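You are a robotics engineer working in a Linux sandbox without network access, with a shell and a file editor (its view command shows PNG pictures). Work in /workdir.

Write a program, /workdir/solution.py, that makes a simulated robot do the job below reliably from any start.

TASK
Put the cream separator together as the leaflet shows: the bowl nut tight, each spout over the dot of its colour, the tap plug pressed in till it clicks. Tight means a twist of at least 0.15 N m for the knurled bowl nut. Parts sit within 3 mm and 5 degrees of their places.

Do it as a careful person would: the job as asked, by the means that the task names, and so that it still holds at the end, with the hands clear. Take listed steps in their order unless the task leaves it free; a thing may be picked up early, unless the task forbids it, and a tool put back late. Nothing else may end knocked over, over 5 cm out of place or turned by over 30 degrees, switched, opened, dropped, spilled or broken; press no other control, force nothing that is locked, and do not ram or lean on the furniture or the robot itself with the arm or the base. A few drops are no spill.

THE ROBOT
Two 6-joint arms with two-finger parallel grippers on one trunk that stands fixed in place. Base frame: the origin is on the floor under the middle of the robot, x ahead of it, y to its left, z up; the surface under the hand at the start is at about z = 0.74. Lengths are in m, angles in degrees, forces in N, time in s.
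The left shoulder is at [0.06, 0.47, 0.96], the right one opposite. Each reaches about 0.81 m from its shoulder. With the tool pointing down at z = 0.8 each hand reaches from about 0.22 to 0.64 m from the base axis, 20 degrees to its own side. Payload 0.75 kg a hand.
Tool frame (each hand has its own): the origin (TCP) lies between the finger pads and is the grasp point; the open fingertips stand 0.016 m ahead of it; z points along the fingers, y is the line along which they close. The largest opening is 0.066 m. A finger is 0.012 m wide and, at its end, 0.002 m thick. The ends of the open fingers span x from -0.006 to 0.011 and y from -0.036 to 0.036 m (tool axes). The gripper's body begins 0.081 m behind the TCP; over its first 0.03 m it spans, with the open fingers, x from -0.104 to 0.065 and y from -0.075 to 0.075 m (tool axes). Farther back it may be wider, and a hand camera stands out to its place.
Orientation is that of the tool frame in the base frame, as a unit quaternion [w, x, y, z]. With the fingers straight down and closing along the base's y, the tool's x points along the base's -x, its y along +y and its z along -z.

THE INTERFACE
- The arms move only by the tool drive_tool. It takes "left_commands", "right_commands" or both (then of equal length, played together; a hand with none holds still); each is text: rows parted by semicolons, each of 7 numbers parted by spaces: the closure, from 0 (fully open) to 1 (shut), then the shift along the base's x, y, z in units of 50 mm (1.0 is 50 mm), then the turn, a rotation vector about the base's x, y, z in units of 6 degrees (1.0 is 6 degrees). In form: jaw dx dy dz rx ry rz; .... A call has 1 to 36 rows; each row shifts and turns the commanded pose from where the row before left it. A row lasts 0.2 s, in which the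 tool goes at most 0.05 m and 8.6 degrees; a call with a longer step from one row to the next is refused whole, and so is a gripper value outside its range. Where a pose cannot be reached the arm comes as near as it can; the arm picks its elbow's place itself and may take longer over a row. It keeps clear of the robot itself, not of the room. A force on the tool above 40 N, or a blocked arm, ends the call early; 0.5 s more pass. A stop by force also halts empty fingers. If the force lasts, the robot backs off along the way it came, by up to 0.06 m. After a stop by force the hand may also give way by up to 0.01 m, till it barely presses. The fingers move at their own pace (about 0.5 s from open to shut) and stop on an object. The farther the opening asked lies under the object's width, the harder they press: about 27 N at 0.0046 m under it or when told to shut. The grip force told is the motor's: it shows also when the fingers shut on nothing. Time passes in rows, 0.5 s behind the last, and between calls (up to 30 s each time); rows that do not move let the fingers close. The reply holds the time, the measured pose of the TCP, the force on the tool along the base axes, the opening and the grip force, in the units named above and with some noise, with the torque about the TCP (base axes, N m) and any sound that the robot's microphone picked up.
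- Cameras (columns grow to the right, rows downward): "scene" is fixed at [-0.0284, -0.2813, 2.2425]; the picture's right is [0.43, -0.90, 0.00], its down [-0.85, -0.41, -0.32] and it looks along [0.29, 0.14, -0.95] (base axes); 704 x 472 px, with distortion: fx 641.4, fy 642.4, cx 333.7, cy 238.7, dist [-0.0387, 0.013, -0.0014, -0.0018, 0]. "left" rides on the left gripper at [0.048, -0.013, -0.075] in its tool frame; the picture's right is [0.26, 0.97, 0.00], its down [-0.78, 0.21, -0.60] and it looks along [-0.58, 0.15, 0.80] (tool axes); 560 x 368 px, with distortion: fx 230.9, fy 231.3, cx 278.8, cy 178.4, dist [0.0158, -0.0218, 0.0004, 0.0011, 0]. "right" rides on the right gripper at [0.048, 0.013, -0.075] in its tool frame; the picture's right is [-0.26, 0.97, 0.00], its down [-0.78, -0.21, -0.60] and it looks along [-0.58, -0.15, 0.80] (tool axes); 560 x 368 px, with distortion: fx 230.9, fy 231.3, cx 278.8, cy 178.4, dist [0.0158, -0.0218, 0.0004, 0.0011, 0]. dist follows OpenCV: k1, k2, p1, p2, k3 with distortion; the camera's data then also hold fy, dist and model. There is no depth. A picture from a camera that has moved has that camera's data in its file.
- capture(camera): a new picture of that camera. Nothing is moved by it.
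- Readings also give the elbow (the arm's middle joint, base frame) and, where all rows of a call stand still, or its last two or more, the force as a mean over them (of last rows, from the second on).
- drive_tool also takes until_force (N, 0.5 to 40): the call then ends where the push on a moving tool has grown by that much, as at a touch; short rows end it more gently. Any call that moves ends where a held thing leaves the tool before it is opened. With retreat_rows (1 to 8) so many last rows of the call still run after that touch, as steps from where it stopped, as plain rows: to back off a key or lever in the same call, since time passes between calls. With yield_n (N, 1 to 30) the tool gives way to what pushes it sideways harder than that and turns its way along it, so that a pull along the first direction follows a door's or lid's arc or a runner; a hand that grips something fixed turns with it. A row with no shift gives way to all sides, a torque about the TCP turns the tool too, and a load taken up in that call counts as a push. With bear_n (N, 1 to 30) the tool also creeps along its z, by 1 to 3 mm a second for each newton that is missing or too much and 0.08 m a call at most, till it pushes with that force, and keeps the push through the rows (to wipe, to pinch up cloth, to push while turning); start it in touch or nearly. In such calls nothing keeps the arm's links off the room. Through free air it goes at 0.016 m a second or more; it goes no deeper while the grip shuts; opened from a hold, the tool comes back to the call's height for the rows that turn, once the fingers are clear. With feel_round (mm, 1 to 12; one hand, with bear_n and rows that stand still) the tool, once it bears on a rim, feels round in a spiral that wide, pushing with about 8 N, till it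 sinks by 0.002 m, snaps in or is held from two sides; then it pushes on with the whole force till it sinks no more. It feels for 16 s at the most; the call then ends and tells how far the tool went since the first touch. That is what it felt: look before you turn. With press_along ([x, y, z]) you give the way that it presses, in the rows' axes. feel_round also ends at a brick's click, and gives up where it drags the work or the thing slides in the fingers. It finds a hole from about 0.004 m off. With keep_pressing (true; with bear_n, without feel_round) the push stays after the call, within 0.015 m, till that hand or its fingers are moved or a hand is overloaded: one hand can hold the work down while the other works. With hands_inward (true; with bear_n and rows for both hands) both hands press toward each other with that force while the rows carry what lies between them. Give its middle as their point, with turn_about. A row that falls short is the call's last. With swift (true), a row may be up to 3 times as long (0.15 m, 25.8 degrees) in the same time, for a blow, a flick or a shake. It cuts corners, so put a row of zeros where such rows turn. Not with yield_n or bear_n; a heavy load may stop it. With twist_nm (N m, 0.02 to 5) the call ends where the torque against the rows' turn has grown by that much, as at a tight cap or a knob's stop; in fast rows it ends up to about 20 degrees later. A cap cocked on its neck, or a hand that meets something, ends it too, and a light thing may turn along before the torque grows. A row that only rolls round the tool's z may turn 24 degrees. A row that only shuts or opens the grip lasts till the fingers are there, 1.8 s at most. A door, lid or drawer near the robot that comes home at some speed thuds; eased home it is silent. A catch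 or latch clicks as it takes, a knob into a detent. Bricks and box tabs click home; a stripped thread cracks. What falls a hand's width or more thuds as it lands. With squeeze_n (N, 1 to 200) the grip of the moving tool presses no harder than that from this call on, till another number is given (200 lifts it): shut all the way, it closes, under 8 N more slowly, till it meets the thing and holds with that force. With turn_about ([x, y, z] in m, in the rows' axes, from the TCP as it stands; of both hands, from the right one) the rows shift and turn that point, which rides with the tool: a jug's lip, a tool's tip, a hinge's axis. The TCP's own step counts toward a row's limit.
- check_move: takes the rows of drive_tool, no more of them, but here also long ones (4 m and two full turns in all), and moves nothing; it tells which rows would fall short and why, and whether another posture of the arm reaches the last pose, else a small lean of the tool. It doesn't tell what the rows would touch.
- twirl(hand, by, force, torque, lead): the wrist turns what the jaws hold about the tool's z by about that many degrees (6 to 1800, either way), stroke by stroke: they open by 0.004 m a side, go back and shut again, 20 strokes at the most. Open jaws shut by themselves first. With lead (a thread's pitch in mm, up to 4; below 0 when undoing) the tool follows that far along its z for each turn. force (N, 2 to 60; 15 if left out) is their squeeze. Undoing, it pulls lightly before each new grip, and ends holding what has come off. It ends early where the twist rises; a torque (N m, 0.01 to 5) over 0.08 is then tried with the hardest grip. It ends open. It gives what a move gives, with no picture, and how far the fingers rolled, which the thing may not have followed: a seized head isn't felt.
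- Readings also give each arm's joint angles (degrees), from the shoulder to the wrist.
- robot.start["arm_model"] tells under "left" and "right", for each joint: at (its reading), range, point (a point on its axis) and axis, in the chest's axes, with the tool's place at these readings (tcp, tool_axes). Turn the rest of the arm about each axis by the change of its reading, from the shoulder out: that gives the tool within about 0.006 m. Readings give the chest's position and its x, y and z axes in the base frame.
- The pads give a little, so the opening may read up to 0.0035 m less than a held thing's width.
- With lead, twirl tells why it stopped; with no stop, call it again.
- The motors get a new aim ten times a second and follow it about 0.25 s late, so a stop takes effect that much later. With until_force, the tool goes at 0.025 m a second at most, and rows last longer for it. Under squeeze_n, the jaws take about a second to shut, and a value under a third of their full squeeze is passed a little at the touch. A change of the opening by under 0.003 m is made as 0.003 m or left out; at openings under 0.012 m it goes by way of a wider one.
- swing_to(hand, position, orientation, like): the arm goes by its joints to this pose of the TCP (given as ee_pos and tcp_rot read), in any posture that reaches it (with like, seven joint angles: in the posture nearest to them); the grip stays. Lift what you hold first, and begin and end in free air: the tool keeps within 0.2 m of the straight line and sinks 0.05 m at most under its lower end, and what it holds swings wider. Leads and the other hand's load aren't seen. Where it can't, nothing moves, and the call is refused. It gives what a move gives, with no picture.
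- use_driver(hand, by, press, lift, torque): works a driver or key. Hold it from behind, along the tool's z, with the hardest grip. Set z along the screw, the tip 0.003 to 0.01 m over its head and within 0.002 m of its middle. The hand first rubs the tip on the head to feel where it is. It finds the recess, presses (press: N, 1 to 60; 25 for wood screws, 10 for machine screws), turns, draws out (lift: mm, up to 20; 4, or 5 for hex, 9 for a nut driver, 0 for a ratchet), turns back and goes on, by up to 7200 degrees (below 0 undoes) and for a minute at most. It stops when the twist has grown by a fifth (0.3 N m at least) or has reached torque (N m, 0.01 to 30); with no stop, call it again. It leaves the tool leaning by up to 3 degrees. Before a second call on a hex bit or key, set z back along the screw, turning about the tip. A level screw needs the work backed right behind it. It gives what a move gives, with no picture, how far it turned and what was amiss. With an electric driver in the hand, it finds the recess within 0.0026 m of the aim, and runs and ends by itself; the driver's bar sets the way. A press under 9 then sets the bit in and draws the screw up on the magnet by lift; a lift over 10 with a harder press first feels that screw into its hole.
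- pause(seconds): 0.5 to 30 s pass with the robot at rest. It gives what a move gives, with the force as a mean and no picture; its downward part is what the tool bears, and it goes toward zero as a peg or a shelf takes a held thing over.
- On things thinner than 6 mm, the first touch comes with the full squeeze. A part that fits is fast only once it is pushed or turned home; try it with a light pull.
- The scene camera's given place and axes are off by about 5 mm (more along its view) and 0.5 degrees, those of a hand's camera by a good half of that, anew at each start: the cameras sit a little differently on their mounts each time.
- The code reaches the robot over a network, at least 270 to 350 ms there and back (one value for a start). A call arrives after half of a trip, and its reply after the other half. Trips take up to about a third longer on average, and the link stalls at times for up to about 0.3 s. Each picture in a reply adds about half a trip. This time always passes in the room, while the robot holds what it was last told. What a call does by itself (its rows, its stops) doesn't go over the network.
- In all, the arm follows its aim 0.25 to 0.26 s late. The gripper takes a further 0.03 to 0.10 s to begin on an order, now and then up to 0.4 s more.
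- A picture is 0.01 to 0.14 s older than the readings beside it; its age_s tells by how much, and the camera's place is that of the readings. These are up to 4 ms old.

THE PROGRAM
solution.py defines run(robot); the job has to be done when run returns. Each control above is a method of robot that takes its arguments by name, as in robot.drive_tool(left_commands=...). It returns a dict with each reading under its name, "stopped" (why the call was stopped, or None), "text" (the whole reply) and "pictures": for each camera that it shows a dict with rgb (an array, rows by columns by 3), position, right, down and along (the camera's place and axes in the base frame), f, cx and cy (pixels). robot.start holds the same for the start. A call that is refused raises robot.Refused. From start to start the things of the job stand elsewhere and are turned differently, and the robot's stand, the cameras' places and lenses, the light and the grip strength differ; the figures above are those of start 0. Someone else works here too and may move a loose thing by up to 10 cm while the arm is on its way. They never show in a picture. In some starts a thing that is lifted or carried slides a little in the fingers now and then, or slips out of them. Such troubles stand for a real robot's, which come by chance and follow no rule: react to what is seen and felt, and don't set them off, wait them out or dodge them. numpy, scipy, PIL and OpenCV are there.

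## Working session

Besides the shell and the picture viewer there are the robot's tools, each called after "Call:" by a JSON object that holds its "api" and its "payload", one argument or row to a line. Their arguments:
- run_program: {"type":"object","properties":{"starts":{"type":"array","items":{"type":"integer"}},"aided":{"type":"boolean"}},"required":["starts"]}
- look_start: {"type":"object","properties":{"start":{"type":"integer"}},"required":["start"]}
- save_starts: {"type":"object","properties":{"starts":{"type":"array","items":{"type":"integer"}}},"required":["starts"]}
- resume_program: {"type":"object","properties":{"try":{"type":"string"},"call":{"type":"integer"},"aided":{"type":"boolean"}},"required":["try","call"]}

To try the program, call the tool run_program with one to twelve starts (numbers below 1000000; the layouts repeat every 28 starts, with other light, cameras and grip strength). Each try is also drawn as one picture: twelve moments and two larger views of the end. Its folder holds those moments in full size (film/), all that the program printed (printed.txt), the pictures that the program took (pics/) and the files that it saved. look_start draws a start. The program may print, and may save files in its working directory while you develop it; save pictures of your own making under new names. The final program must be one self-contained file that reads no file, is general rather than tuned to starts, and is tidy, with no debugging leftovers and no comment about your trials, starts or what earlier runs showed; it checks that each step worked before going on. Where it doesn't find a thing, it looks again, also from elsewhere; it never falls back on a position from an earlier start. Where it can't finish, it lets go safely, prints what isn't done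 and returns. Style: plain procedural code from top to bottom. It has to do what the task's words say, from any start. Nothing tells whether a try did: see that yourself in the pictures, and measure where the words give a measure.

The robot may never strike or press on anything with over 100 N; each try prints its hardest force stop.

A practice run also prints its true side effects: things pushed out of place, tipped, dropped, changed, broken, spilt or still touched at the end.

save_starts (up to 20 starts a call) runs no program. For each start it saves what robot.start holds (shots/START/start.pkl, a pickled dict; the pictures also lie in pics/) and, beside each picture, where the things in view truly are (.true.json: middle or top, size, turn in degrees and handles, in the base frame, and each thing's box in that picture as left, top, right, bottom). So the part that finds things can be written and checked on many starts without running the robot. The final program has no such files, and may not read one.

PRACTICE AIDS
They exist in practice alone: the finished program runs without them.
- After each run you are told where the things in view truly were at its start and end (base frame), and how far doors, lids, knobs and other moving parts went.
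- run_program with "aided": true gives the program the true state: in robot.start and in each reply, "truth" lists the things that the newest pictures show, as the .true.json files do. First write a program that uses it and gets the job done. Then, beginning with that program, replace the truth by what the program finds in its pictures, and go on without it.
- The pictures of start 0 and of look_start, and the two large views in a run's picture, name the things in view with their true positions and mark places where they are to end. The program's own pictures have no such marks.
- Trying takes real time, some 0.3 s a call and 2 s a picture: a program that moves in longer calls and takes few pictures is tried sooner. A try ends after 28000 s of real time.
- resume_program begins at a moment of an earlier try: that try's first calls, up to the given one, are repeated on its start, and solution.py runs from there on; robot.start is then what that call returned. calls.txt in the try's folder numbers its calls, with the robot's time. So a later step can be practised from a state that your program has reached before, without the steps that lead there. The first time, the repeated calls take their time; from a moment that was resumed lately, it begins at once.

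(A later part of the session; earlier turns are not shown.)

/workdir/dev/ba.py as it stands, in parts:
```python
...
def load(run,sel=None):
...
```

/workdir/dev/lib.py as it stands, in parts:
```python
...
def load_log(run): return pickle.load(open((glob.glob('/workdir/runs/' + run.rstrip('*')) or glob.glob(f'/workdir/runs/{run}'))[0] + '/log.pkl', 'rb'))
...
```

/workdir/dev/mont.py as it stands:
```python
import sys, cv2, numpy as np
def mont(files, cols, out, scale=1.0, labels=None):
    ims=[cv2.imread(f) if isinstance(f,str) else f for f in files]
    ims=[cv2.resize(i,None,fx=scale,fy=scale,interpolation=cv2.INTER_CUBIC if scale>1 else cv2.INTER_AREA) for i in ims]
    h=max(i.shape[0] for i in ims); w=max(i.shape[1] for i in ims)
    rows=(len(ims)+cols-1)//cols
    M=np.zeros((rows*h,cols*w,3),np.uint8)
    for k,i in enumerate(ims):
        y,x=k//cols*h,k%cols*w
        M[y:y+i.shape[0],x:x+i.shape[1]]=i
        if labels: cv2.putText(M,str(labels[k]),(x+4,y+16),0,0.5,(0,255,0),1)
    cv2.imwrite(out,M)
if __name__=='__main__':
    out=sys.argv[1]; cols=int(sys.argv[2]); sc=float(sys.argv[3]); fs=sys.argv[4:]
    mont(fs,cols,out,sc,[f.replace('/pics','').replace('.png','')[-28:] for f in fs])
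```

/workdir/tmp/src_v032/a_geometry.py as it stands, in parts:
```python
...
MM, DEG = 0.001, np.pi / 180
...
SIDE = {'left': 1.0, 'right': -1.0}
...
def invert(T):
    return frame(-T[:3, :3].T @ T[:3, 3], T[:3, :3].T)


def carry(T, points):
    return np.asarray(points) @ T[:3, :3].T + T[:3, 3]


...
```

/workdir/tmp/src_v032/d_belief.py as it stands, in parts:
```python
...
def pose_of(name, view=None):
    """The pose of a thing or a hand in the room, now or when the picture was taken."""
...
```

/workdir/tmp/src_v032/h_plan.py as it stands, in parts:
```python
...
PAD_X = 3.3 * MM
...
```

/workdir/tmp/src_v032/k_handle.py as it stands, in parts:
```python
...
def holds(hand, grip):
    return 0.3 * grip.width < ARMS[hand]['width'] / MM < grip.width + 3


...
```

View /workdir/tmp/m.png

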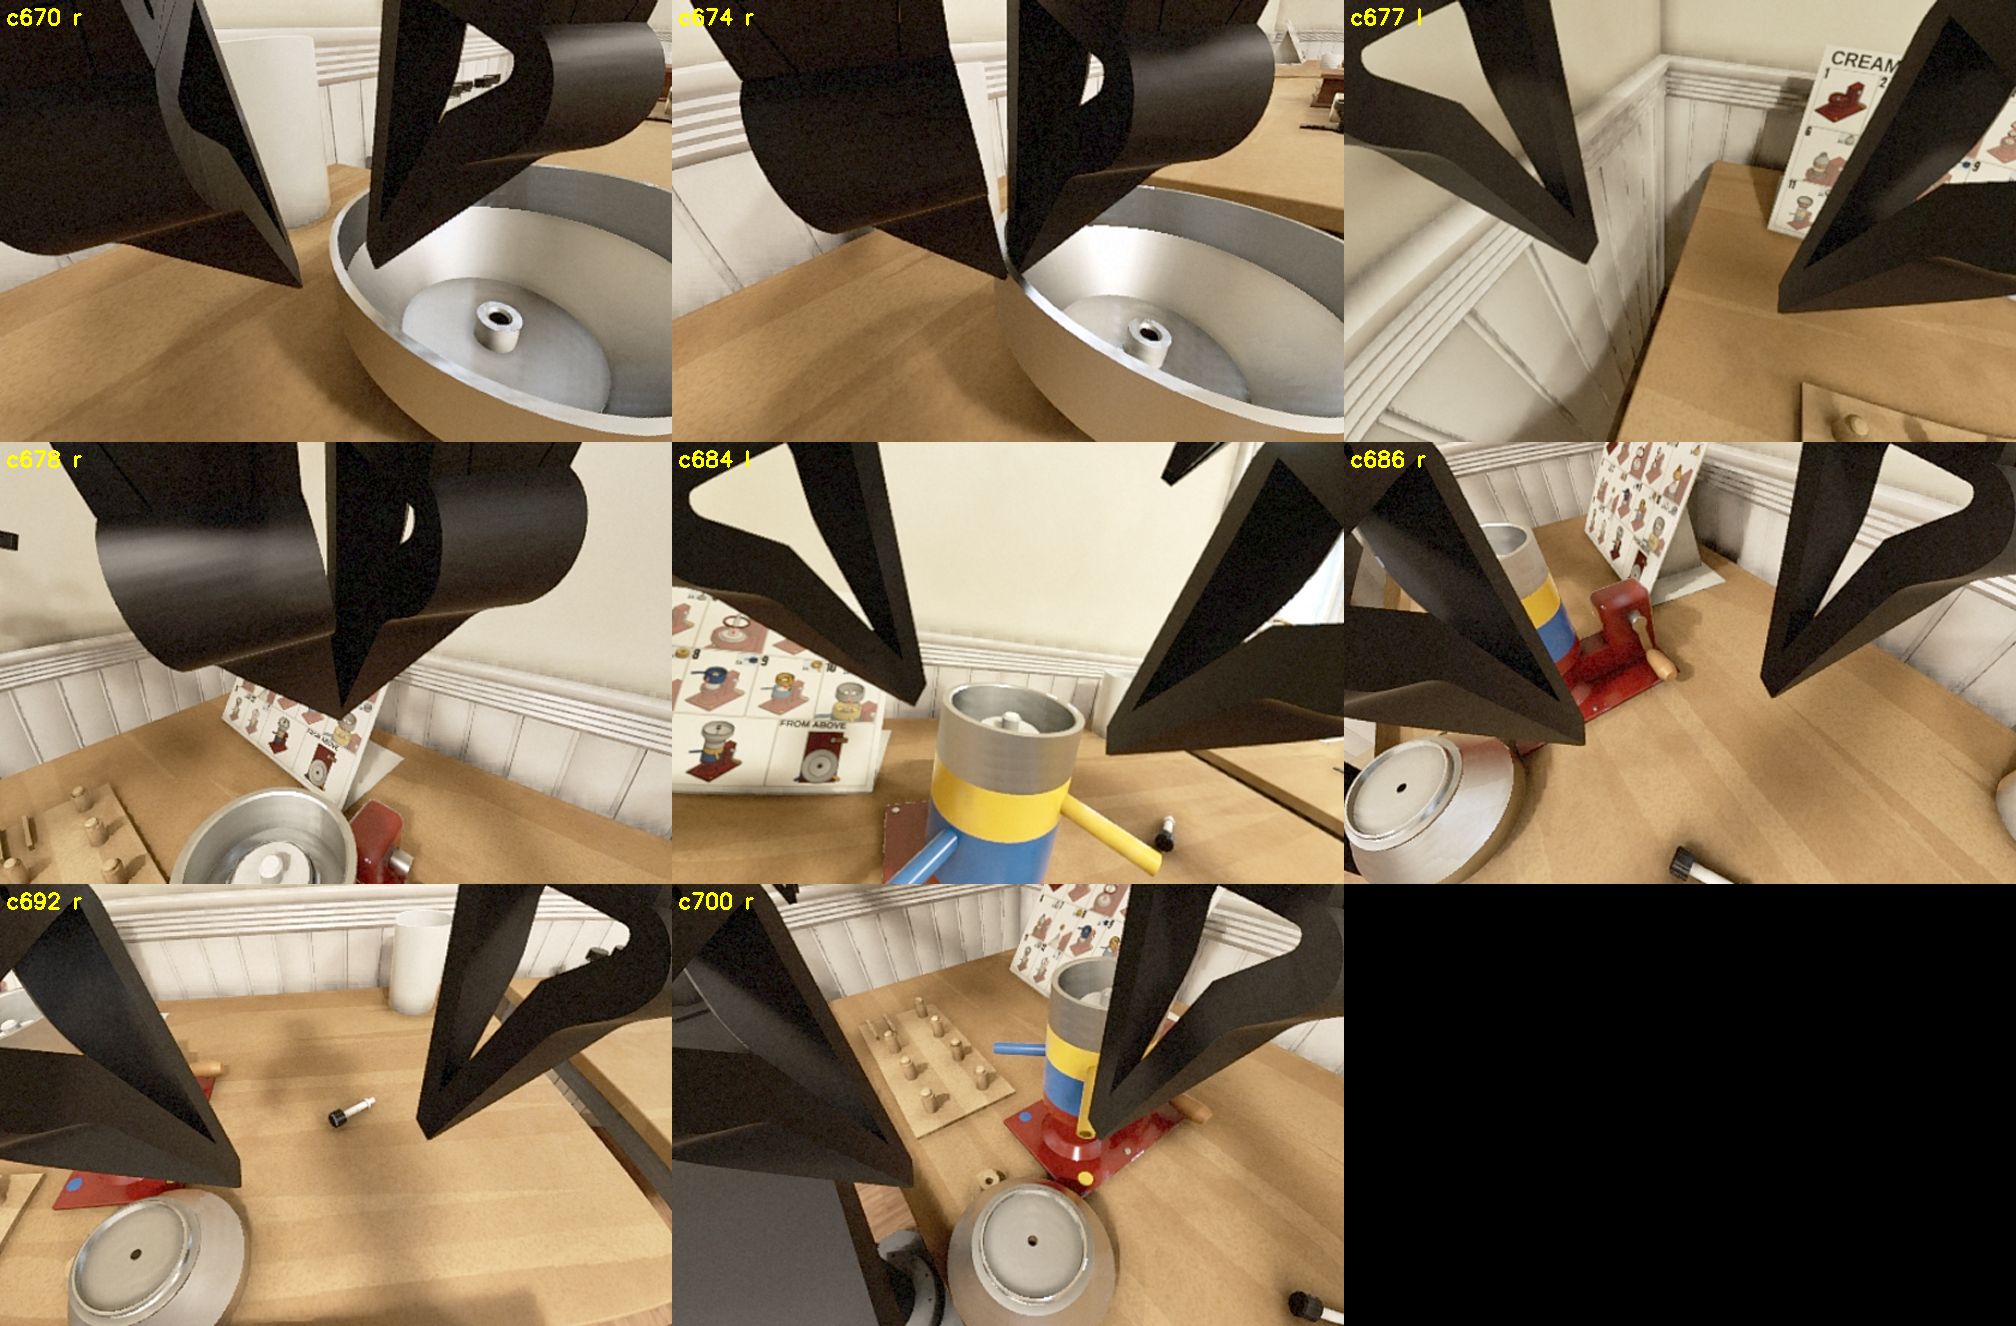

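```bash
cd /workdir && cat > dev/t73.py <<'E'
import sys; sys.path.insert(0,'/workdir/dev')
from lib import *
import re, os
out = []
for d in sorted(glob.glob('/workdir/runs/0[23]*')):
    if not os.path.exists(d + '/log.pkl') or int(d.split('/')[-1][:3]) < 24: continue
    try: L = pickle.load(open(d + '/log.pkl', 'rb'))
    except Exception as e: continue
    notes = [e for e in L if e[0] == 'note']
    n = 0
    for i, e in enumerate(notes):
        m = re.match(r'sight (.*?) (\d\.\d\d) moved \[(.*?)\].* w (.*)', e[2])
        if m:
            v = np.array(m.group(3).split(), float); n += 1
            out.append((d.split('/')[-1], e[1], m.group(1), v, float(m.group(4))))
            if np.linalg.norm(v[:3]) > (9 if m.group(1) in ('plug','tank') else 5) or np.linalg.norm(v[3:]) > (12 if m.group(1) == 'plug' else 6):
                nxt = next((x[2][:70] for x in notes[i:] if x[2].startswith(('TROUBLE', 'DONE', 'put back'))), '')
                print(d.split('/')[-1], e[1], m.group(1), v, m.group(4), '->', nxt)
        if 'TROUBLE' in e[2] and ('slipped' in e[2] or 'left the tool' in e[2]): print('   ', d.split('/')[-1], e[1], e[2][:110])
print(len(out))
for name in ('tank', 'chamber', 'blue spout', 'yellow spout', 'hood', 'base'):
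    V = np.array([o[3] for o in out if o[2] == name]); print(name, len(V), np.percentile(np.abs(V), [50, 90, 98], axis=0).round(1).tolist())
E
OMP_NUM_THREADS=1 timeout 550 python3 dev/t73.py 2>&1 | cut -c1-200 | head -n 90
```

```text
024_start1 75 yellow spout [-5.5  0.5  1.1 -1.1 -0.2  1.1] 5.40 -> DONE fit the yellow spout [('skim milk ', [0.388, -0.074], [0.829, 0.8
024_start1 102 chamber [-5.5  0.3  2.   0.8 -0.2  3.2] 5.40 -> DONE fit the chamber [('skim milk ', [0.388, -0.074], [0.829, 0.887], 
024_start1 124 float [ 3.4 -0.1  5.2  5.2 -0.2  7.5] 12.60 -> DONE fit the float [('float cham', [0.407, -0.101], [0.913, 0.959], -2
024_start2 34 blue spout [2.1 1.2 0.4 2.6 0.1 7.9] 5.40 -> DONE fit the blue spout [('skim milk ', [0.436, -0.024], [0.829, 0.887
024_start2 87 chamber [-6.   1.4  3.1  0.6 -0.8  4.3] 5.40 -> DONE fit the chamber [('skim milk ', [0.436, -0.024], [0.829, 0.887], 
024_start2 143 tank [-0.   5.4  8.  -6.2 -0.6 -1.4] 3.20 -> DONE fit the tank [('skim milk ', [0.439, -0.022], [0.829, 0.887], 119
024_start21 49 blue spout [ 0.4 -1.1  0.4 -1.3 -0.2 -6.5] 5.20 -> DONE fit the blue spout [('skim milk ', [0.387, -0.024], [0.829, 0.887
024_start22 123 chamber [-4.8 -0.3  2.1  0.2  0.3 -0.9] 5.60 -> DONE fit the chamber [('skim milk ', [0.387, -0.074], [0.829, 0.887], 
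024_start6 104 chamber [-5.3  0.9  1.7 -0.5 -0.4  2.7] 5.20 -> DONE fit the chamber [('skim milk ', [0.386, -0.024], [0.829, 0.887], 
025_start12 57 ring [-0.8 -0.3 -2.9  6.1  0.4 -2.3] 4.00 -> TROUBLE fit_part ('ring',) it does not sit right 
    025_start12 1274 TROUBLE tighten () stopped in row 1 (left hand): the held thing left the tool; the commanded pose is now the m
    025_start27 528 TROUBLE tighten () stopped in row 6 (left hand): the held thing left the tool; the commanded pose is now the m
    025_start27 565 TROUBLE tighten () stopped in row 8 (left hand): the held thing left the tool; the commanded pose is now the m
    025_start27 889 TROUBLE tighten () stopped in row 1 (left hand): the held thing left the tool; the commanded pose is now the m
    025_start3 271 TROUBLE tighten () stopped in row 1 (left hand): the held thing left the tool; the commanded pose is now the m
    025_start3 303 TROUBLE tighten () stopped in row 4 (left hand): the held thing left the tool; the commanded pose is now the m
    025_start5 690 TROUBLE tighten () stopped in row 3 (left hand): the held thing left the tool; the commanded pose is now the m
    025_start5 763 TROUBLE tighten () stopped in row 3 (left hand): the held thing left the tool; the commanded pose is now the m
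    025_start5 781 TROUBLE tighten () stopped in row 4 (left hand): the held thing left the tool; the commanded pose is now the m
026_start18 99 nut [-0.3  0.  -0.3  3.2  0.   6.6] 27.90 -> TROUBLE fit_part ('nut',) it does not sit right 
    026_start18 250 TROUBLE tighten () stopped in row 6 (right hand): the held thing left the tool; the commanded pose is now the 
    026_start18 279 TROUBLE tighten () stopped in row 17 (left hand): the held thing left the tool; the commanded pose is now the 
    026_start2 213 TROUBLE tighten () stopped in row 22 (left hand): the held thing left the tool; the commanded pose is now the 
    026_start2 244 TROUBLE tighten () stopped in row 6 (right hand): the held thing left the tool; the commanded pose is now the 
    026_start20 217 TROUBLE tighten () stopped in row 12 (right hand): the held thing left the tool; the commanded pose is now the
    026_start20 241 TROUBLE tighten () stopped in row 5 (right hand): the held thing left the tool; the commanded pose is now the 
027_start28 291 blue spout [ 1.2 -0.1 -1.3  2.7 -0.1  6.7] 5.70 -> DONE fit the blue spout [('skim milk ', [0.387, -0.073], [0.829, 0.887
027_start32 63 ring [ 8.3 -1.   4.5  1.9 -0.8 -1.8] 3.20 -> DONE fit the ring [('sealing ri', [0.405, -0.099], [0.832, 0.842], -21
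027_start32 336 chamber [-5.  -0.4  0.9  0.6 -0.4 -1. ] 5.30 -> DONE fit the chamber [('skim milk ', [0.388, -0.074], [0.829, 0.887], 
027_start33 390 chamber [-4.2  0.8  2.7 -0.2 -0.3  1.5] 5.60 -> DONE fit the chamber [('skim milk ', [0.436, -0.124], [0.829, 0.887], 
027_start36 169 ring [ 2.2 -0.9 -4.4 -5.2  0.4 -2.5] 3.40 -> DONE fit the ring [('sealing ri', [0.455, -0.15], [0.833, 0.838], 2.0,
027_start38 326 yellow spout [-5.1  0.2  0.7 -0.1  0.2  2.2] 5.30 -> DONE fit the yellow spout [('skim milk ', [0.387, -0.074], [0.829, 0.8
027_start38 358 chamber [-6.3 -0.1  2.1  0.7 -0.5  0.4] 5.70 -> DONE fit the chamber [('skim milk ', [0.387, -0.074], [0.829, 0.887], 
027_start41 340 chamber [-5.6  0.8  2.1 -1.7 -0.1  0.5] 5.10 -> DONE fit the chamber [('skim milk ', [0.387, -0.024], [0.829, 0.887], 
027_start46 355 tank [13.8  7.3  9.1 -9.8  7.1  2.4] 2.20 -> DONE fit the tank [('skim milk ', [0.385, 0.125], [0.829, 0.887], 128.
027_start51 308 yellow spout [-4.3 -0.6  3.1  1.2 -0.3  0.7] 5.60 -> DONE fit the yellow spout [('skim milk ', [0.5, -0.069], [0.829, 0.887
027_start51 367 yellow spout [-4.8 -0.1  3.1  3.2 -0.3  4.9] 5.90 -> DONE set the spouts over their dots 
027_start51 413 chamber [-7.1  1.4  2.6 -0.  -0.9  4.1] 5.60 -> DONE fit the chamber [('skim milk ', [0.486, -0.074], [0.829, 0.887], 
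027_start52 300 plug [  0.4 -15.   -0.4   2.3  -0.6  11.7] 24.80 -> DONE bring the plug within reach 
027_start52 369 chamber [-6.   0.3  2.4  0.1 -0.1  1.4] 5.90 -> DONE fit the chamber [('skim milk ', [0.334, -0.126], [0.829, 0.887], 
027_start55 283 blue spout [-0.  -0.2  0.3 -2.6 -0.5 -6.4] 4.80 -> DONE fit the blue spout [('skim milk ', [0.386, -0.124], [0.829, 0.887
    027_start55 495 TROUBLE press_plug () stopped in row 6 (right hand): the held thing left the tool; the commanded pose is now t
028_start29 549 chamber [-6.1  0.8  1.9  2.7 -0.1  8.8] 5.50 -> DONE fit the chamber [('skim milk ', [0.387, -0.074], [0.829, 0.887], 
028_start31 519 chamber [-5.5 -0.2  1.1  1.1 -0.1  0.4] 4.90 -> DONE fit the chamber [('skim milk ', [0.387, -0.074], [0.829, 0.887], 
028_start33 92 disc 1 [ 1.   0.4 -1.5  6.1  0.3  4.9] 57.10 -> DONE fit the disc 1 []
028_start33 199 disc 5 [-0.2  0.   0.2 -6.   0.1 -4.1] 58.50 -> DONE fit the disc 5 []
028_start34 536 chamber [-7.   1.   2.1 -1.4 -1.   1.4] 5.40 -> DONE fit the chamber [('skim milk ', [0.387, -0.024], [0.829, 0.887], 
028_start36 140 disc 1 [ 2.6 -0.4 -2.   4.9  3.5  2.8] 57.60 -> DONE fit the disc 1 []
028_start36 627 chamber [-4.7 -0.2  1.7  0.7 -0.1 -0.2] 5.60 -> DONE fit the chamber [('skim milk ', [0.438, -0.123], [0.829, 0.887], 
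028_start37 515 chamber [-6.2  0.4  2.3  2.7 -0.4  6.1] 5.70 -> DONE fit the chamber [('skim milk ', [0.386, -0.023], [0.829, 0.887], 
028_start37 587 plug [ 6.1 -4.8  2.   9.1  6.8  6. ] 22.70 -> DONE fit the plug [('milk tank', [0.404, -0.048], [0.951, 1.031], -144
028_start47 470 chamber [-4.5  0.5  2.2 -0.8 -0.3 -0.5] 5.70 -> DONE fit the chamber [('skim milk ', [0.387, -0.024], [0.829, 0.887], 
028_start47 494 float [ 3.1 -0.2  5.7 -0.4  0.6 -2.4] 12.60 -> DONE fit the float [('float cham', [0.405, -0.049], [0.913, 0.959], 16
028_start51 100 disc 1 [-1.2 -2.1  0.2 -5.2  0.8 -5.5] 58.50 -> DONE fit the disc 1 []
028_start51 524 chamber [-6.5  1.1  2.7  0.1 -0.6  3.7] 5.60 -> DONE fit the chamber [('skim milk ', [0.487, -0.074], [0.829, 0.887], 
028_start51 581 tank [-9.3 -2.   3.8 -0.2 -0.4 -4.1] 2.80 -> DONE fit the tank [('skim milk ', [0.487, -0.074], [0.829, 0.887], 125
028_start55 73 ring [ 0.9  1.   5.9  1.9 -0.4  0.5] 3.00 -> DONE fit the ring [('sealing ri', [0.405, -0.15], [0.833, 0.838], 4.0,
029_start28 120 chamber [-1.8  0.2  6.7  1.1 -4.3  4.1] 4.80 -> DONE fit the chamber [('skim milk ', [0.387, -0.074], [0.829, 0.887], 
029_start28 199 plug [-1.3 14.8 -3.2 -8.  -2.8  8.3] 25.10 -> DONE fit the plug [('milk tank', [0.406, -0.1], [0.951, 1.031], 168.0,
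029_start28 310 chamber [-5.7  0.3  2.1 -1.2 -0.2 -2.2] 5.70 -> DONE refit chamber [('skim milk ', [0.384, -0.075], [0.829, 0.887], 13
029_start29 104 chamber [-4.7  0.3  1.8  0.7 -0.3  2.9] 5.60 -> DONE fit the chamber [('skim milk ', [0.387, -0.074], [0.829, 0.887], 
029_start30 83 chamber [-5.8  1.2  2.8  0.9 -1.6  4.4] 5.80 -> DONE fit the chamber [('skim milk ', [0.437, -0.024], [0.829, 0.887], 
029_start31 82 chamber [-5.7 -0.6  0.7  2.5 -0.5  2.3] 5.20 -> DONE fit the chamber [('skim milk ', [0.387, -0.074], [0.829, 0.887], 
029_start31 270 chamber [-5.5  0.1  1.9 -0.7 -0.3 -1.3] 5.70 -> DONE refit chamber [('skim milk ', [0.387, -0.073], [0.829, 0.887], 12
029_start34 36 plug [ 2.  -9.4 -2.7 -7.   0.6 -6.1] 23.50 -> DONE bring the plug within reach 
029_start34 108 chamber [-5.6  0.   2.7 -2.  -0.1 -4.6] 5.80 -> TROUBLE fit_part ('chamber',) stopped in row 7 (right hand): the held 
    029_start34 110 TROUBLE fit_part ('chamber',) stopped in row 7 (right hand): the held thing left the tool; the commanded pose 
029_start35 88 chamber [-5.2  0.   1.9  3.   0.1  7.4] 4.80 -> DONE fit the chamber [('skim milk ', [0.337, -0.024], [0.829, 0.887], 
029_start36 86 yellow spout [-0.  -0.   0.1 -1.6  0.1 -6.2] 5.30 -> DONE fit the yellow spout [('skim milk ', [0.438, -0.124], [0.829, 0.8
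029_start36 100 chamber [-7.  -0.6  2.1  1.5 -0.5  0.3] 5.40 -> DONE fit the chamber [('skim milk ', [0.438, -0.124], [0.829, 0.887], 
029_start36 293 chamber [-4.8  0.7  2.7 -0.3 -0.4  1.3] 5.30 -> DONE refit chamber [('skim milk ', [0.449, -0.119], [0.829, 0.887], 10
029_start37 84 chamber [-6.  -0.4  1.7  0.5 -0.6 -0.5] 5.70 -> DONE fit the chamber [('skim milk ', [0.387, -0.024], [0.829, 0.887], 
029_start38 61 yellow spout [-5.   0.4  0.6 -1.2 -0.2 -0.3] 5.50 -> DONE fit the yellow spout [('skim milk ', [0.387, -0.074], [0.829, 0.8
029_start38 84 chamber [-5.9  0.2  2.1  1.  -0.2  1.8] 5.70 -> DONE fit the chamber [('skim milk ', [0.387, -0.074], [0.829, 0.887], 
029_start38 282 chamber [-4.6  0.4  2.4 -0.4 -0.2  0.3] 5.70 -> DONE refit chamber [('skim milk ', [0.374, -0.094], [0.829, 0.887], 17
029_start39 85 yellow spout [-5.3  0.2  0.9  0.3 -0.8  3.3] 5.40 -> DONE fit the yellow spout [('skim milk ', [0.386, -0.074], [0.829, 0.8
030_start40 40 base [ 4.8 -0.1  4.9 -2.2  0.5 -2.8] 15.10 -> DONE fit the base [('bowl base', [0.405, -0.1], [0.828, 0.915], -140.0
    030_start52 91 TROUBLE fit_part ('hood',) stopped in row 8 (right hand): the held thing left the tool; the commanded pose is 
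    030_start52 168 TROUBLE fit_part ('hood',) stopped in row 11 (right hand): the held thing left the tool; the commanded pose is
030_start54 131 hood [ 3.7 -0.2  6.2 -1.5 -0.3 -2.4] 30.70 -> TROUBLE fit_part ('hood',) it does not sit right 
    030_start55 89 TROUBLE fit_part ('hood',) stopped in row 8 (right hand): the held thing left the tool; the commanded pose is 
    030_start55 199 TROUBLE fit_part ('hood',) stopped in row 6 (right hand): the held thing left the tool; the commanded pose is 
031_start28 129 blue spout [ 1.3  1.8  5.4  0.8 -2.   5.6] 4.90 -> DONE fit the blue spout [('skim milk ', [0.387, -0.073], [0.829, 0.887
    031_start28 260 TROUBLE fit_part ('plug',) stopped in row 8 (right hand): the held thing left the tool; the commanded pose is 
031_start32 167 chamber [-4.9 -0.4  1.2  1.1  0.2 -0. ] 5.30 -> DONE fit the chamber [('skim milk ', [0.387, -0.074], [0.829, 0.887], 
031_start33 283 chamber [-5.3 -0.2  2.8  2.2 -0.4  3.9] 5.80 -> DONE fit the chamber [('skim milk ', [0.436, -0.124], [0.829, 0.887], 
031_start35 166 yellow spout [-5.   0.1  1.8 -1.9 -0.2 -5. ] 5.80 -> DONE fit the yellow spout [('skim milk ', [0.337, -0.024], [0.829, 0.8
031_start35 202 chamber [-4.9  0.6  1.1 -1.1 -0.3  0.5] 5.10 -> DONE fit the chamber [('skim milk ', [0.337, -0.024], [0.829, 0.887], 
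031_start39 121 plug [ 0.7 -2.2  9.1  7.7 -7.3 -0.8] 17.70 -> put back plug 1 0.23
031_start39 165 yellow spout [-5.2  0.   1.3  0.8 -0.4  3.6] 4.80 -> DONE fit the yellow spout [('skim milk ', [0.387, -0.073], [0.829, 0.8
```

```bash
cd /workdir && cat > dev/t74.py <<'E'
import sys; sys.path.insert(0,'/workdir/dev')
from lib import *
import re, os
rows = []
for d in sorted(glob.glob('/workdir/runs/0[23]*')):
    if not os.path.exists(d + '/log.pkl') or int(d.split('/')[-1][:3]) < 27: continue
    try: L = pickle.load(open(d + '/log.pkl', 'rb'))
    except Exception as e: continue
    cur = {}
    for i, e in enumerate(L):
        if e[0] == 'note' and e[2].startswith('closed'): cur = {}
        if e[0] == 'note' and 'TROUBLE' in e[2] and ('slipped' in e[2] or 'left the tool' in e[2]) and 'fit_part' in e[2]:
            if cur: cur['drop'] = e[1]
            nxt = next((x[2][:50] + '@%d' % x[1] for x in L[i+1:] if x[0] == 'note' and x[2].startswith(('TROUBLE', 'DONE', 'CRASH'))), '')
            print('DROP', d.split('/')[-1], e[1], e[2][17:60], cur and (np.round(cur['slid'], 1), np.round(cur['tilt'], 1)), '->', nxt)
        if e[0] == 'picture':
            A, Th, S = e[3]
            for name, th in Th.items():
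                if th['parent'] in SIDE:
                    g = th['grip']; pad = np.array([PAD_X, 0, g.along * MM])
                    if not cur:
                        cur.update(run=d.split('/')[-1], call=e[5], name=name, T0=th['T'], slid=[], tilt=[]); rows.append(cur)
                    if cur['name'] != name: continue
                    cur['slid'].append(carry(invert(th['T']), pad)[2] / MM - g.height)
                    cur['tilt'].append(np.arccos(min(1, th['T'][:3, 2] @ cur['T0'][:3, 2])) / DEG)
pickle.dump(rows, open('/workdir/tmp/holds.pkl', 'wb'))
for kind in ('base', 'ring', 'disc', 'top', 'hood', 'nut', 'blue', 'yellow', 'chamber', 'float', 'tank', 'plug'):
    R = [r for r in rows if r['name'].startswith(kind) and len(r['slid']) > 1]
    s = np.array([max(r['slid'][:3]) for r in R]); t = np.array([max(r['tilt'][:3]) for r in R])
    print(kind, len(R), 'slid', np.percentile(s, [50, 90]).round(1), np.sort(s)[-5:].round(1), 'tilt', np.percentile(t, [50, 90]).round(1), np.sort(t)[-5:].round(1))
for r in rows:
    if len(r['slid']) > 1 and max(r['slid']) > 3.5 and r['name'] != 'plug': print(r['run'], r['call'], r['name'], np.round(r['slid'], 1)[:8], np.round(r['tilt'], 1)[:8], r.get('drop'))
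E
OMP_NUM_THREADS=1 timeout 550 python3 dev/t74.py 2>&1 | cut -c1-200 | head -n 70
```

```text
DROP 029_start34 110 ('chamber',) stopped in row 7 (right hand): (array([-0.7]), array([0.])) -> CRASH Traceback (most recent call last):
  File "s@112
DROP 030_start52 91 ('hood',) stopped in row 8 (right hand): th (array([0.4]), array([0.])) -> TROUBLE fit_part ('hood',) it does not sit right @124
DROP 030_start52 168 ('hood',) stopped in row 11 (right hand): t {} -> TROUBLE fit_part ('hood',) it does not sit right @201
DROP 030_start55 89 ('hood',) stopped in row 8 (right hand): th {} -> TROUBLE fit_part ('hood',) it does not sit right @125
DROP 030_start55 199 ('hood',) stopped in row 6 (right hand): th {} -> CRASH Traceback (most recent call last):
  File "s@201
DROP 031_start28 260 ('plug',) stopped in row 8 (right hand): th {} -> TROUBLE fit_part ('plug',) it does not go in @349
DROP 031_start45 33 ('base',) stopped in row 10 (right hand): t {} -> DONE fit the base [('bowl base', [0.455, -0.15], [@64
DROP 032_start64 115 ('disc 1',) stopped in row 7 (right hand):  {} -> DONE fit the disc 1 []@123
DROP 032_start73 272 ('hood',) stopped in row 7 (left hand): the {} -> DONE fit the hood [('bowl hood', [0.455, -0.15], [@304
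DROP 032_start73 676 ('tank',) stopped in row 17 (right hand): t (array([0.]), array([0.])) -> TROUBLE fit_part ('tank',) the tank is nowhere to @704
base 60 slid [-0.2  1. ] [1.2 1.3 1.4 2.  2. ] tilt [0.3 0.4] [0.5 0.5 0.5 0.6 0.7]
ring 52 slid [0.7 1.8] [1.9 1.9 3.2 4.  4.4] tilt [1.3 3. ] [3.3 3.4 4.1 5.1 5.3]
disc 136 slid [-0.1  0.9] [1.3 1.5 1.6 1.7 4.5] tilt [0.6 2.8] [4.3 5.7 6.6 7.2 9.1]
top 21 slid [0.  0.6] [0.5 0.6 0.6 0.9 2.6] tilt [0.5 3.3] [1.3 1.4 3.3 3.5 3.6]
hood 117 slid [0.5 1.3] [1.5 1.6 1.7 3.9 7.9] tilt [0.3 0.7] [0.8 0.9 1.1 1.1 1.2]
nut 37 slid [0.4 1.3] [1.3 1.3 1.4 1.5 1.6] tilt [0.5 1.4] [1.4 1.4 1.6 1.7 1.8]
blue 54 slid [0.  1.1] [1.5 1.6 2.  4.1 4.1] tilt [0.9 1.6] [1.7 1.8 1.8 2.  2.7]
yellow 69 slid [0.  0.9] [ 1.   1.1  1.4  1.8 13.8] tilt [0.7 2. ] [2.3 2.4 2.6 2.9 4.1]
chamber 69 slid [0.  0.9] [1.2 1.3 1.3 1.8 6.7] tilt [0.8 2.2] [2.6 2.7 3.3 4.2 4.7]
float 65 slid [0.4 1. ] [1.2 1.2 1.4 3.1 6.7] tilt [0.6 1.1] [1.3 1.3 1.3 1.5 4.2]
tank 68 slid [0.2 1.4] [ 1.9  2.1  4.6  5.4 17.9] tilt [1.5 3.3] [ 4.2  4.4  4.9  9.8 11.1]
plug 93 slid [0.  2.8] [4.  4.6 4.7 4.7 7.2] tilt [1.1 6.9] [ 9.  11.4 11.9 14.1 19.8]
027_start32 56 ring [ 0.5  0.3  0.2  0.3 10.8 11.  11.4 -1.4] [0.  1.4 1.8 1.9 4.5 4.6 4.9 2.2] None
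027_start38 56 ring [ 0.   0.8  0.6  0.7 10.1 10.1 10.1] [0.  2.8 2.7 2.8 5.5 5.5 5.5] None
027_start46 355 tank [-0.2  4.5  4.6  4.6  4.2  4.2 -0.9 -0.9] [ 0.  11.1 11.1 11.1 11.2 11.2  0.5  0.5] None
028_start47 491 float [0.2 0.2 6.7 6.7 6.3 6.3] [0.  0.3 1.3 0.7 0.6 0.9] None
028_start55 70 ring [-0.1  0.1  4.4  4.3  4.2  4.2  4.3  4.3] [0.  0.9 0.5 0.6 0.3 0.3 0.7 0.7] None
029_start28 118 chamber [1.1 0.7 6.7 6.8 6.7 6.7 7.  6.9] [0.  0.9 4.7 4.6 4.7 4.7 4.7 4.7] None
030_start40 34 base [-0.1 -0.5 -0.6 -0.6  6.3  6.3] [0.  0.2 0.1 0.1 0.6 0.6] None
030_start52 139 hood [0.4 3.8 3.9 3.8 3.8 3.8] [0.  0.3 0.3 0.3 0.2 0.2] None
030_start54 129 hood [1.1 0.7 7.9 7.9 7.9 7.9] [0.  0.4 0.6 0.6 0.5 0.5] None
031_start28 129 blue spout [-0.2  4.1  4.1  4.1  4.1  4.1  4.1  4. ] [0.  2.6 2.7 2.7 2.7 2.7 2.7 2.9] None
031_start41 134 blue spout [3.2 3.9 4.1 4.1 4.1 4.2 4.2] [0.  1.7 1.4 1.4 1.4 1.2 1.3] None
031_start53 126 ring [0.6 0.8 4.  3.4 3.7 3.6 3.7 3.6] [0.  0.8 0.9 0.6 0.5 0.4 0.7 0.6] None
031_start53 297 tank [0.7 1.  5.4 5.4 5.  5. ] [0.  0.3 1.3 1.4 1.5 1.5] None
032_start56 62 ring [-0.2  0.2  0.4  0.5  8.9  8.8  8.8  7.9] [0.  1.9 1.7 1.8 4.1 4.1 4.1 5.4] None
032_start64 381 disc 2 [4.5 2.1 2.3 2.2 2.2 2.1] [0.  4.3 3.9 3.9 4.  4.1] None
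032_start73 584 yellow spout [ 0.9 13.8 13.8 13.9 13.9 13.9 13.9 14.2] [0.  2.5 2.9 2.8 2.8 3.1 3.1 3.1] None
032_start73 674 tank [ 0.  17.9 17.9] [0.  9.8 9.8] 676
```

```bash
cd /workdir && cat > dev/t75.py <<'E'
import sys; sys.path.insert(0,'/workdir/dev')
from lib import *
for run, call, key in (('029_start34', 110, 'chamber'), ('030_start52', 91, 'hood'), ('030_start52', 168, 'hood'), ('030_start55', 89, 'hood'), ('030_start55', 199, 'hood'), ('031_start28', 260, 'plug'), ('031_start45', 33, 'base'), ('032_start73', 272, 'hood')):
    L = load_log(run)
    print(run, call, [x[2][:60] for x in L if x[0] == 'note' and call - 8 <= x[1] < call][-2:])
    n = 0
    for e in L:
        if e[0] == 'picture' and e[5] > call - 5:
            t = e[4]; t = (t['things'] if isinstance(t, dict) else t) or []
            x = [(x['centre'], x['tilt']) for x in t if key in x['name']]
            if x: print('   ', e[5], x, (pose_of.__globals__ and e[3][1].get(key, {}).get('parent'))); n += 1
            if n > 2: break
E
OMP_NUM_THREADS=1 timeout 550 python3 dev/t75.py 2>&1 | cut -c1-200 | head -n 70; cat src/m_nut*; cat src/b_arm*
```

```text
029_start34 110 ['closed [0.  0.1 0.6] after [-0.3 -0.9  0.7] width 5.80 32.80', 'sight chamber 0.72 moved [-5.6  0.   2.7 -2.  -0.1 -4.6] [No']
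    108 [([0.577, -0.25, 0.812], 0)] right
    111 [([0.534, -0.202, 0.781], 28)] right
    112 [([0.54, -0.214, 0.766], 4)] right
030_start52 91 ['closed [-0.3  0.3 -0.6] after [-1.  -0.7 -0.4] width 31.10 2', 'sight hood 0.85 moved [-0.7  0.   0.6 -0.5  0.  -1. ] [None,']
    90 [([0.356, -0.15, 0.953], 0)] right
    92 [([0.354, -0.15, 0.866], 0)] right
    93 [([0.354, -0.15, 0.866], 0)] right
030_start52 168 ['take look hood 0.79 [-0.4 -0.1  0.1  0.1 -0.   0. ]', 'closed [ 0.  -0.3 -0.1] after [-0.2 -0.7 -0. ] width 31.40 2']
    165 [([0.355, -0.15, 0.866], 0)] stand
    169 [([0.355, -0.15, 0.866], 0)] right
    170 [([0.355, -0.15, 0.866], 0)] right
030_start55 89 ['take look hood 0.86 [ 0.2 -0.   0.1  0.1 -0.1  0. ]', 'closed [-0.2  0.7  0.2] after [-0.7  0.7  0.1] width 31.40 3']
    86 [([0.406, -0.15, 0.866], 0)] stand
    90 [([0.405, -0.15, 0.866], 0)] right
    91 [([0.405, -0.15, 0.866], 0)] right
030_start55 199 ['take look hood 0.87 [-0.1 -0.   0.2  0.1 -0.1  0. ]', 'closed [ 0.1  0.1 -0.5] after [ 0.1 -0.3 -0.7] width 31.10 3']
    196 [([0.405, -0.15, 0.866], 0)] stand
    200 [([0.405, -0.15, 0.866], 0)] right
    201 [([0.405, -0.15, 0.866], 0)] right
031_start28 260 ['soft close 23.40 4.60', 'closed [0.2 0.9 0.3] after [-1.   0.3  0.3] width 22.50 30.5']
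031_start45 33 ['take look base 0.77 [-0.  -0.   0.1 -0.1  0.1 -0. ]', 'closed [0.7 0.7 1.1] after [0.5 0.9 1.2] width 15.10 28.90']
    30 [([0.571, -0.02, 0.783], 0)] None
    34 [([0.568, -0.022, 0.783], 0)] right
    35 [([0.568, -0.022, 0.783], 0)] right
032_start73 272 ['take look hood 0.86 [ 0.  -0.1  0.   0.   0.1 -0. ]', 'closed [-0.2 -0.8 -0. ] after [-0.3 -0.6 -0. ] width 31.30 2']
    269 [([0.567, 0.102, 0.773], 0)] None
    273 [([0.564, 0.106, 0.773], 0)] left
    274 [([0.564, 0.106, 0.773], 0)] left
# ---------------------------------------------------------------- the nut

PITCH = 1.5 * MM
HOOD_TOP = 164
TIGHT = 0.15
NECK_GRIP = Grip(0, 61.3, 12, 50, 30.5, 46, (-90, -85, -80, -75, -70, -65, 75, 85))
NUT_GRIP = Grip(0, 10.5, 11.5, 42, 28.4, 38, range(-50, 51, 10))


def nut_gap():
    """How far the nut still is over the hood."""
    return misfit('nut', HOOD_TOP)[1] * MM


def plan_strokes():
    """Grips for one hand to hold the bowl still and for the other to turn the nut far at a go."""
    best = {'merit': -np.inf}
    bowl, nut = seat_of('hood'), seat_of('nut', HOOD_TOP)
    holds = [way @ grip_pose(NECK_GRIP, tilt) for tilt in NECK_GRIP.tilts for way in TURNS]
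    for hand in SIDE:
        hold_costs = visit_costs(other_hand(hand), ['hood', 'nut'], [bowl @ hold for hold in holds], 0.01, NECK_GRIP.opening * MM)
        able = [index for index in hold_costs.argsort()[:40] if hold_costs[index] < np.inf]
        for tilt in NUT_GRIP.tilts if able else ():
            grips = [way @ grip_pose(NUT_GRIP, tilt) for way in TURNS[::-1]]
            poses = [nut @ grip for grip in grips]
            room = apart(poses, hand_balls(NUT_GRIP.release * MM), [bowl @ holds[index] for index in able], hand_balls(NECK_GRIP.width * MM))
            costs = np.where(room > -1 * MM, 2 * np.exp(-np.maximum(room, -1 * MM) / (3 * MM)), np.inf) + hold_costs[able]
            costs += visit_costs(hand, ['hood', 'nut'], poses, 0.01, NUT_GRIP.release * MM)[:, None]
            worst = costs
            for steps in range(1, 11):
                worst = np.maximum(worst, np.roll(costs, -steps, 0))
                first, hold = np.unravel_index(worst.argmin(), worst.shape)
                merit = np.log(steps) - 0.3 * worst.min() - abs(tilt - 5) / 80
                if merit > best['merit']:
                    joints = np.array([readings_for(hand, poses[(first + step) % len(poses)]) for step in range(steps + 1)])
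                    if np.abs(np.diff(joints, axis=0)).max() < 40 * DEG:
                        best = {'merit': merit, 'hand': hand, 'grip': grips[first], 'stroke': steps * 15 * DEG, 'hold': holds[able[hold]]}
                        best['tilt'] = tilt, NECK_GRIP.tilts[able[hold] // 24], round(float(worst.min()), 1), round(1e3 * float(np.roll(room[:, hold], -first)[:steps + 1].min()), 1)  #dbg
    demand('hand' in best, 'the hands cannot reach it together')
    return best


def pinch_neck(hand, hold):
    """Grips the hood by its neck, between its cone and the nut. The opening tells where the fingers have met it."""
    ARMS[hand]['jaw'] = 1 - NECK_GRIP.opening * MM / OPENING
    make_way(hand, [backed(seat_of('hood') @ hold, 0.06), seat_of('hood') @ hold])
    travel(hand, backed(seat_of('hood') @ hold, 0.06))
    view_machine(hand)
    glide(hand, backed(seat_of('hood') @ hold, 0.025), 0.008)
    view_machine(hand)
    T = seat_of('hood') @ hold
    for _ in range(4):
        glide(hand, T, 0.008)
        settle(hand, T, pad_point(NECK_GRIP), 1.2 * MM, 0.8 * MM)
        set_jaw(hand, 0)
        wide = ARMS[hand]['width'] / MM - NECK_GRIP.width
        note('neck', wide, ARMS[hand]['squeeze'], (carry(tool_pose(hand), pad_point(NECK_GRIP)) - carry(T, pad_point(NECK_GRIP))) / MM)  #dbg
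        if abs(wide) < 2.2:
            return
        set_jaw(hand, NECK_GRIP.opening * MM)
        T = shifted(T, np.sign(wide) * 1.5 * MM * UP)
    raise RuntimeError('the grip misses the neck of the hood')


def bear_down(hand):
    """The base under the hood is kept from spinning only while the hood is pressed on it."""
    reply = press(hand, ARMS[hand]['q'], carry(tool_pose(hand), pad_point(NECK_GRIP)), 9, np.zeros(3))
    demand(not reply['stopped'], reply['stopped'])
    arm = ARMS[hand]
    send(hand, [arm['aim'] - lead(hand, arm['q'], arm['way']) + lead(hand, arm['q'], np.zeros(6))])
    arm['way'] = np.zeros(6)


def nut_axis():
    return seat_of('nut', HOOD_TOP + nut_gap() / MM)


def turn_grip(hand, axis, grip, start, end):
    """Leads the hand round the nut and down its thread. Tells the twist that the wrist then feels."""
    reply = orbit(hand, axis @ frame(PITCH * start / (2 * np.pi) * UP), grip, start, end, PITCH * (start - end) / (2 * np.pi), free=False)
    demand(not reply['stopped'], reply['stopped'])
    return -tool_pose(hand)[:3, 2] @ reply[hand + '_wrist_torque']


def stroke_nut(hand, grip, idle):
    """Grips the nut, turns it on and goes back. It is tight when, for some steps running, the twist beyond the idle one is well over TIGHT."""
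    axis, angle, surplus = nut_axis(), 0, 0
    settle(hand, axis @ grip, pad_point(NUT_GRIP), 1.3 * MM, 1.2 * MM)
    set_jaw(hand, 0)
    demand(holds(hand, NUT_GRIP), 'the grip missed it')
    rises = []  #dbg
    for (end, idle_twist), further in itertools.product(idle if nut_gap() < 3.5 * MM else idle[-1:], (0, 6 * DEG, 12 * DEG)):
        if surplus < 0.2 and (surplus or not further):
            twist, angle = turn_grip(hand, axis, grip, angle, end - further) - idle_twist, end - further
            rises.append(twist)  #dbg
            surplus = surplus + min(twist - TIGHT, 0.15) if twist > TIGHT else 0
    note('stroke', angle / DEG, 'gap', nut_gap() / MM, 'torque', twist, 'w', ARMS[hand]['width'] / MM, 'hold', ARMS[other_hand(hand)]['width'] / MM, ARMS[other_hand(hand)]['squeeze'], None, STATE['heard'], np.round(rises, 2).tolist())  #dbg
    set_jaw(hand, NUT_GRIP.release * MM)
    drop = np.clip(nut_gap(), 0, -PITCH * angle / (2 * np.pi))
    THINGS['nut']['T'] = shifted(THINGS['nut']['T'], -drop * UP)
    if surplus < 0.2:
        back = orbit(hand, axis, grip, angle, 0, drop)
        demand(not back['stopped'], back['stopped'])
    return surplus >= 0.2


def tighten():
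    """One hand holds the bowl, which would spin, while the other runs the nut down till its twist rises."""
    plan = plan_strokes()
    hand, helper, grip = plan['hand'], other_hand(plan['hand']), plan['grip']
    note('strokes', hand, plan['tilt'], plan['stroke'] / DEG, plan['merit'])  #dbg
    pinch_neck(helper, plan['hold'])
    bear_down(helper)
    ARMS[hand]['jaw'] = 1 - NUT_GRIP.opening * MM / OPENING
    travel(hand, backed(nut_axis() @ grip, 0.04))
    view_machine(hand, 'nut')
    angles, above = np.linspace(0, -plan['stroke'], int(plan['stroke'] / (21 * DEG)) + 2), shifted(nut_axis(), 0.012 * UP)
    glide(hand, above @ grip, 0.008)
    idle = [(end, turn_grip(hand, above, grip, start, end)) for start, end in zip(angles, angles[1:])]
    note('idle', np.round([twist for _, twist in idle], 2).tolist())  #dbg
    orbit(hand, above, grip, angles[-1], 0)
    glide(hand, nut_axis() @ grip, 0.008)
    turns = max(nut_gap(), 0) / PITCH + 2
    tight = any(stroke_nut(hand, grip, idle) for _ in range(int(turns * 2 * np.pi / plan['stroke'])))
    glide(hand, backed(tool_pose(hand), 0.045), 0.01)
    park(hand)
    relax(helper)
    set_jaw(helper, NECK_GRIP.release * MM)
    glide(helper, backed(tool_pose(helper), 0.06), 0.01)
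    note('tight', tight, nut_gap() / MM, misfit('hood'))  #dbg
    demand(inspect('nut', (helper, hand), HOOD_TOP), 'it does not run down')
    demand(tight, 'its twist does not rise')


# ---------------------------------------------------------------- moving the arms

OPENING = 0.066
STICK = np.array([0.03, 0.10, 0.05, 0.08, 0.08, 0.15]) * DEG
STIFFNESS = np.array([100, 400, 430, 12, 57, 11.5])


def demand(condition, trouble):
    if not condition:
        raise RuntimeError(trouble)


def take_readings(reply):
    for hand, arm in ARMS.items():
        q = np.delete(reply[hand + '_joint angles'], 2) * DEG
        q[[0, 3, 5]] *= -SIDE[hand]
        tcp = forward(hand, q)[:3, 3]
        J = jacobian(hand, q, tcp)[:3]
        arm['q'] = q + J.T @ np.linalg.solve(J @ J.T + 0.03 * np.eye(3), reply[hand + '_ee_pos'] - tcp)
        arm['width'] = reply[hand + '_gripper_width']
        arm['squeeze'] = reply[hand + '_grip_force']  #dbg
        arm['borne'] = reply[hand + '_contact_force'][2]
    STATE['heard'] += reply.get('heard') or ''
    STATE['reply'] = reply  #dbg
    record('reply', dict({k: v for k, v in reply.items() if k not in ('pictures', 'truth', 'arm_model', 'text')}, call=CALLS[0], true=brief(reply.get('truth'))), {h: (a['q'], a.get('aim'), a.get('way')) for h, a in ARMS.items()})  #dbg
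    return reply


def lead(hand, q, way):
    """How far each motor's aim lies from its joint while that moves this way, by sag and friction."""
    load = gravity_levers(hand, q)
    friction = np.array([0.14, 0.40 + 0.95 * abs(load[1]), 0.42, 0.14, 0.22, 0.14])
    return (way * friction - load * [0, 1.6, 0.45, 0.3, 0.35, 0]) * DEG


def send(hand, aims, **options):
    """Plays motor aims, one row each; a step too long for a row is split. A stop brings both arms to rest."""
    arm, rows = ARMS[hand], []
    last = forward(hand, arm['aim'])
    for aim in aims:
        pose = forward(hand, aim)
        step = difference(pose, last)
        count = int(max(np.linalg.norm(step[:3]) / 0.049, np.linalg.norm(step[3:]) / (8.5 * DEG))) + 1
        row = np.r_[arm['jaw'], step[:3] / 0.05 / count, step[3:] / (6 * DEG) / count]
        rows += [' '.join('%.5f' % value for value in row)] * count
        last, arm['aim'] = pose, aim
    for first in range(0, len(rows), 36):
        reply = take_readings(STATE['robot'].drive_tool(**{hand + '_commands': '; '.join(rows[first:first + 36])}, **options))
        if reply['stopped']:
            for stopped, arm in ARMS.items():
                arm.update(way=np.zeros(6), aim=arm['q'] + lead(stopped, arm['q'], np.zeros(6)))
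            break
    return reply


def follow(hand, path, rest=1, free=True, **options):
    """Leads the joints along a path. A move in free air also shows where the aim has drifted to."""
    arm = ARMS[hand]
    held, aim, way, aims = arm['q'], arm['aim'], arm['way'], []
    moved, trust = np.zeros(6, bool), min(0.3 + np.abs(path[-1] - held).max() / (40 * DEG), 0.7)
    for q in path:
        moving = np.abs(q - held) > STICK
        new_way = np.where(moving, np.sign(q - held), way)
        ahead = lead(hand, q, new_way)
        if not aims and new_way[1] != way[1]:
            aims.append(np.where(moving, held + ahead, aim))
        held, aim, way = np.where(moving, q, held), np.where(moving, q + ahead, aim), new_way
        moved |= moving
        aims.append(aim)
    arm['way'] = way
    reply = send(hand, aims + [aim] * rest, **options)
    if free and not reply['stopped']:
        arm['aim'] = arm['aim'] + trust * moved * (arm['q'] - held)
    return reply
```

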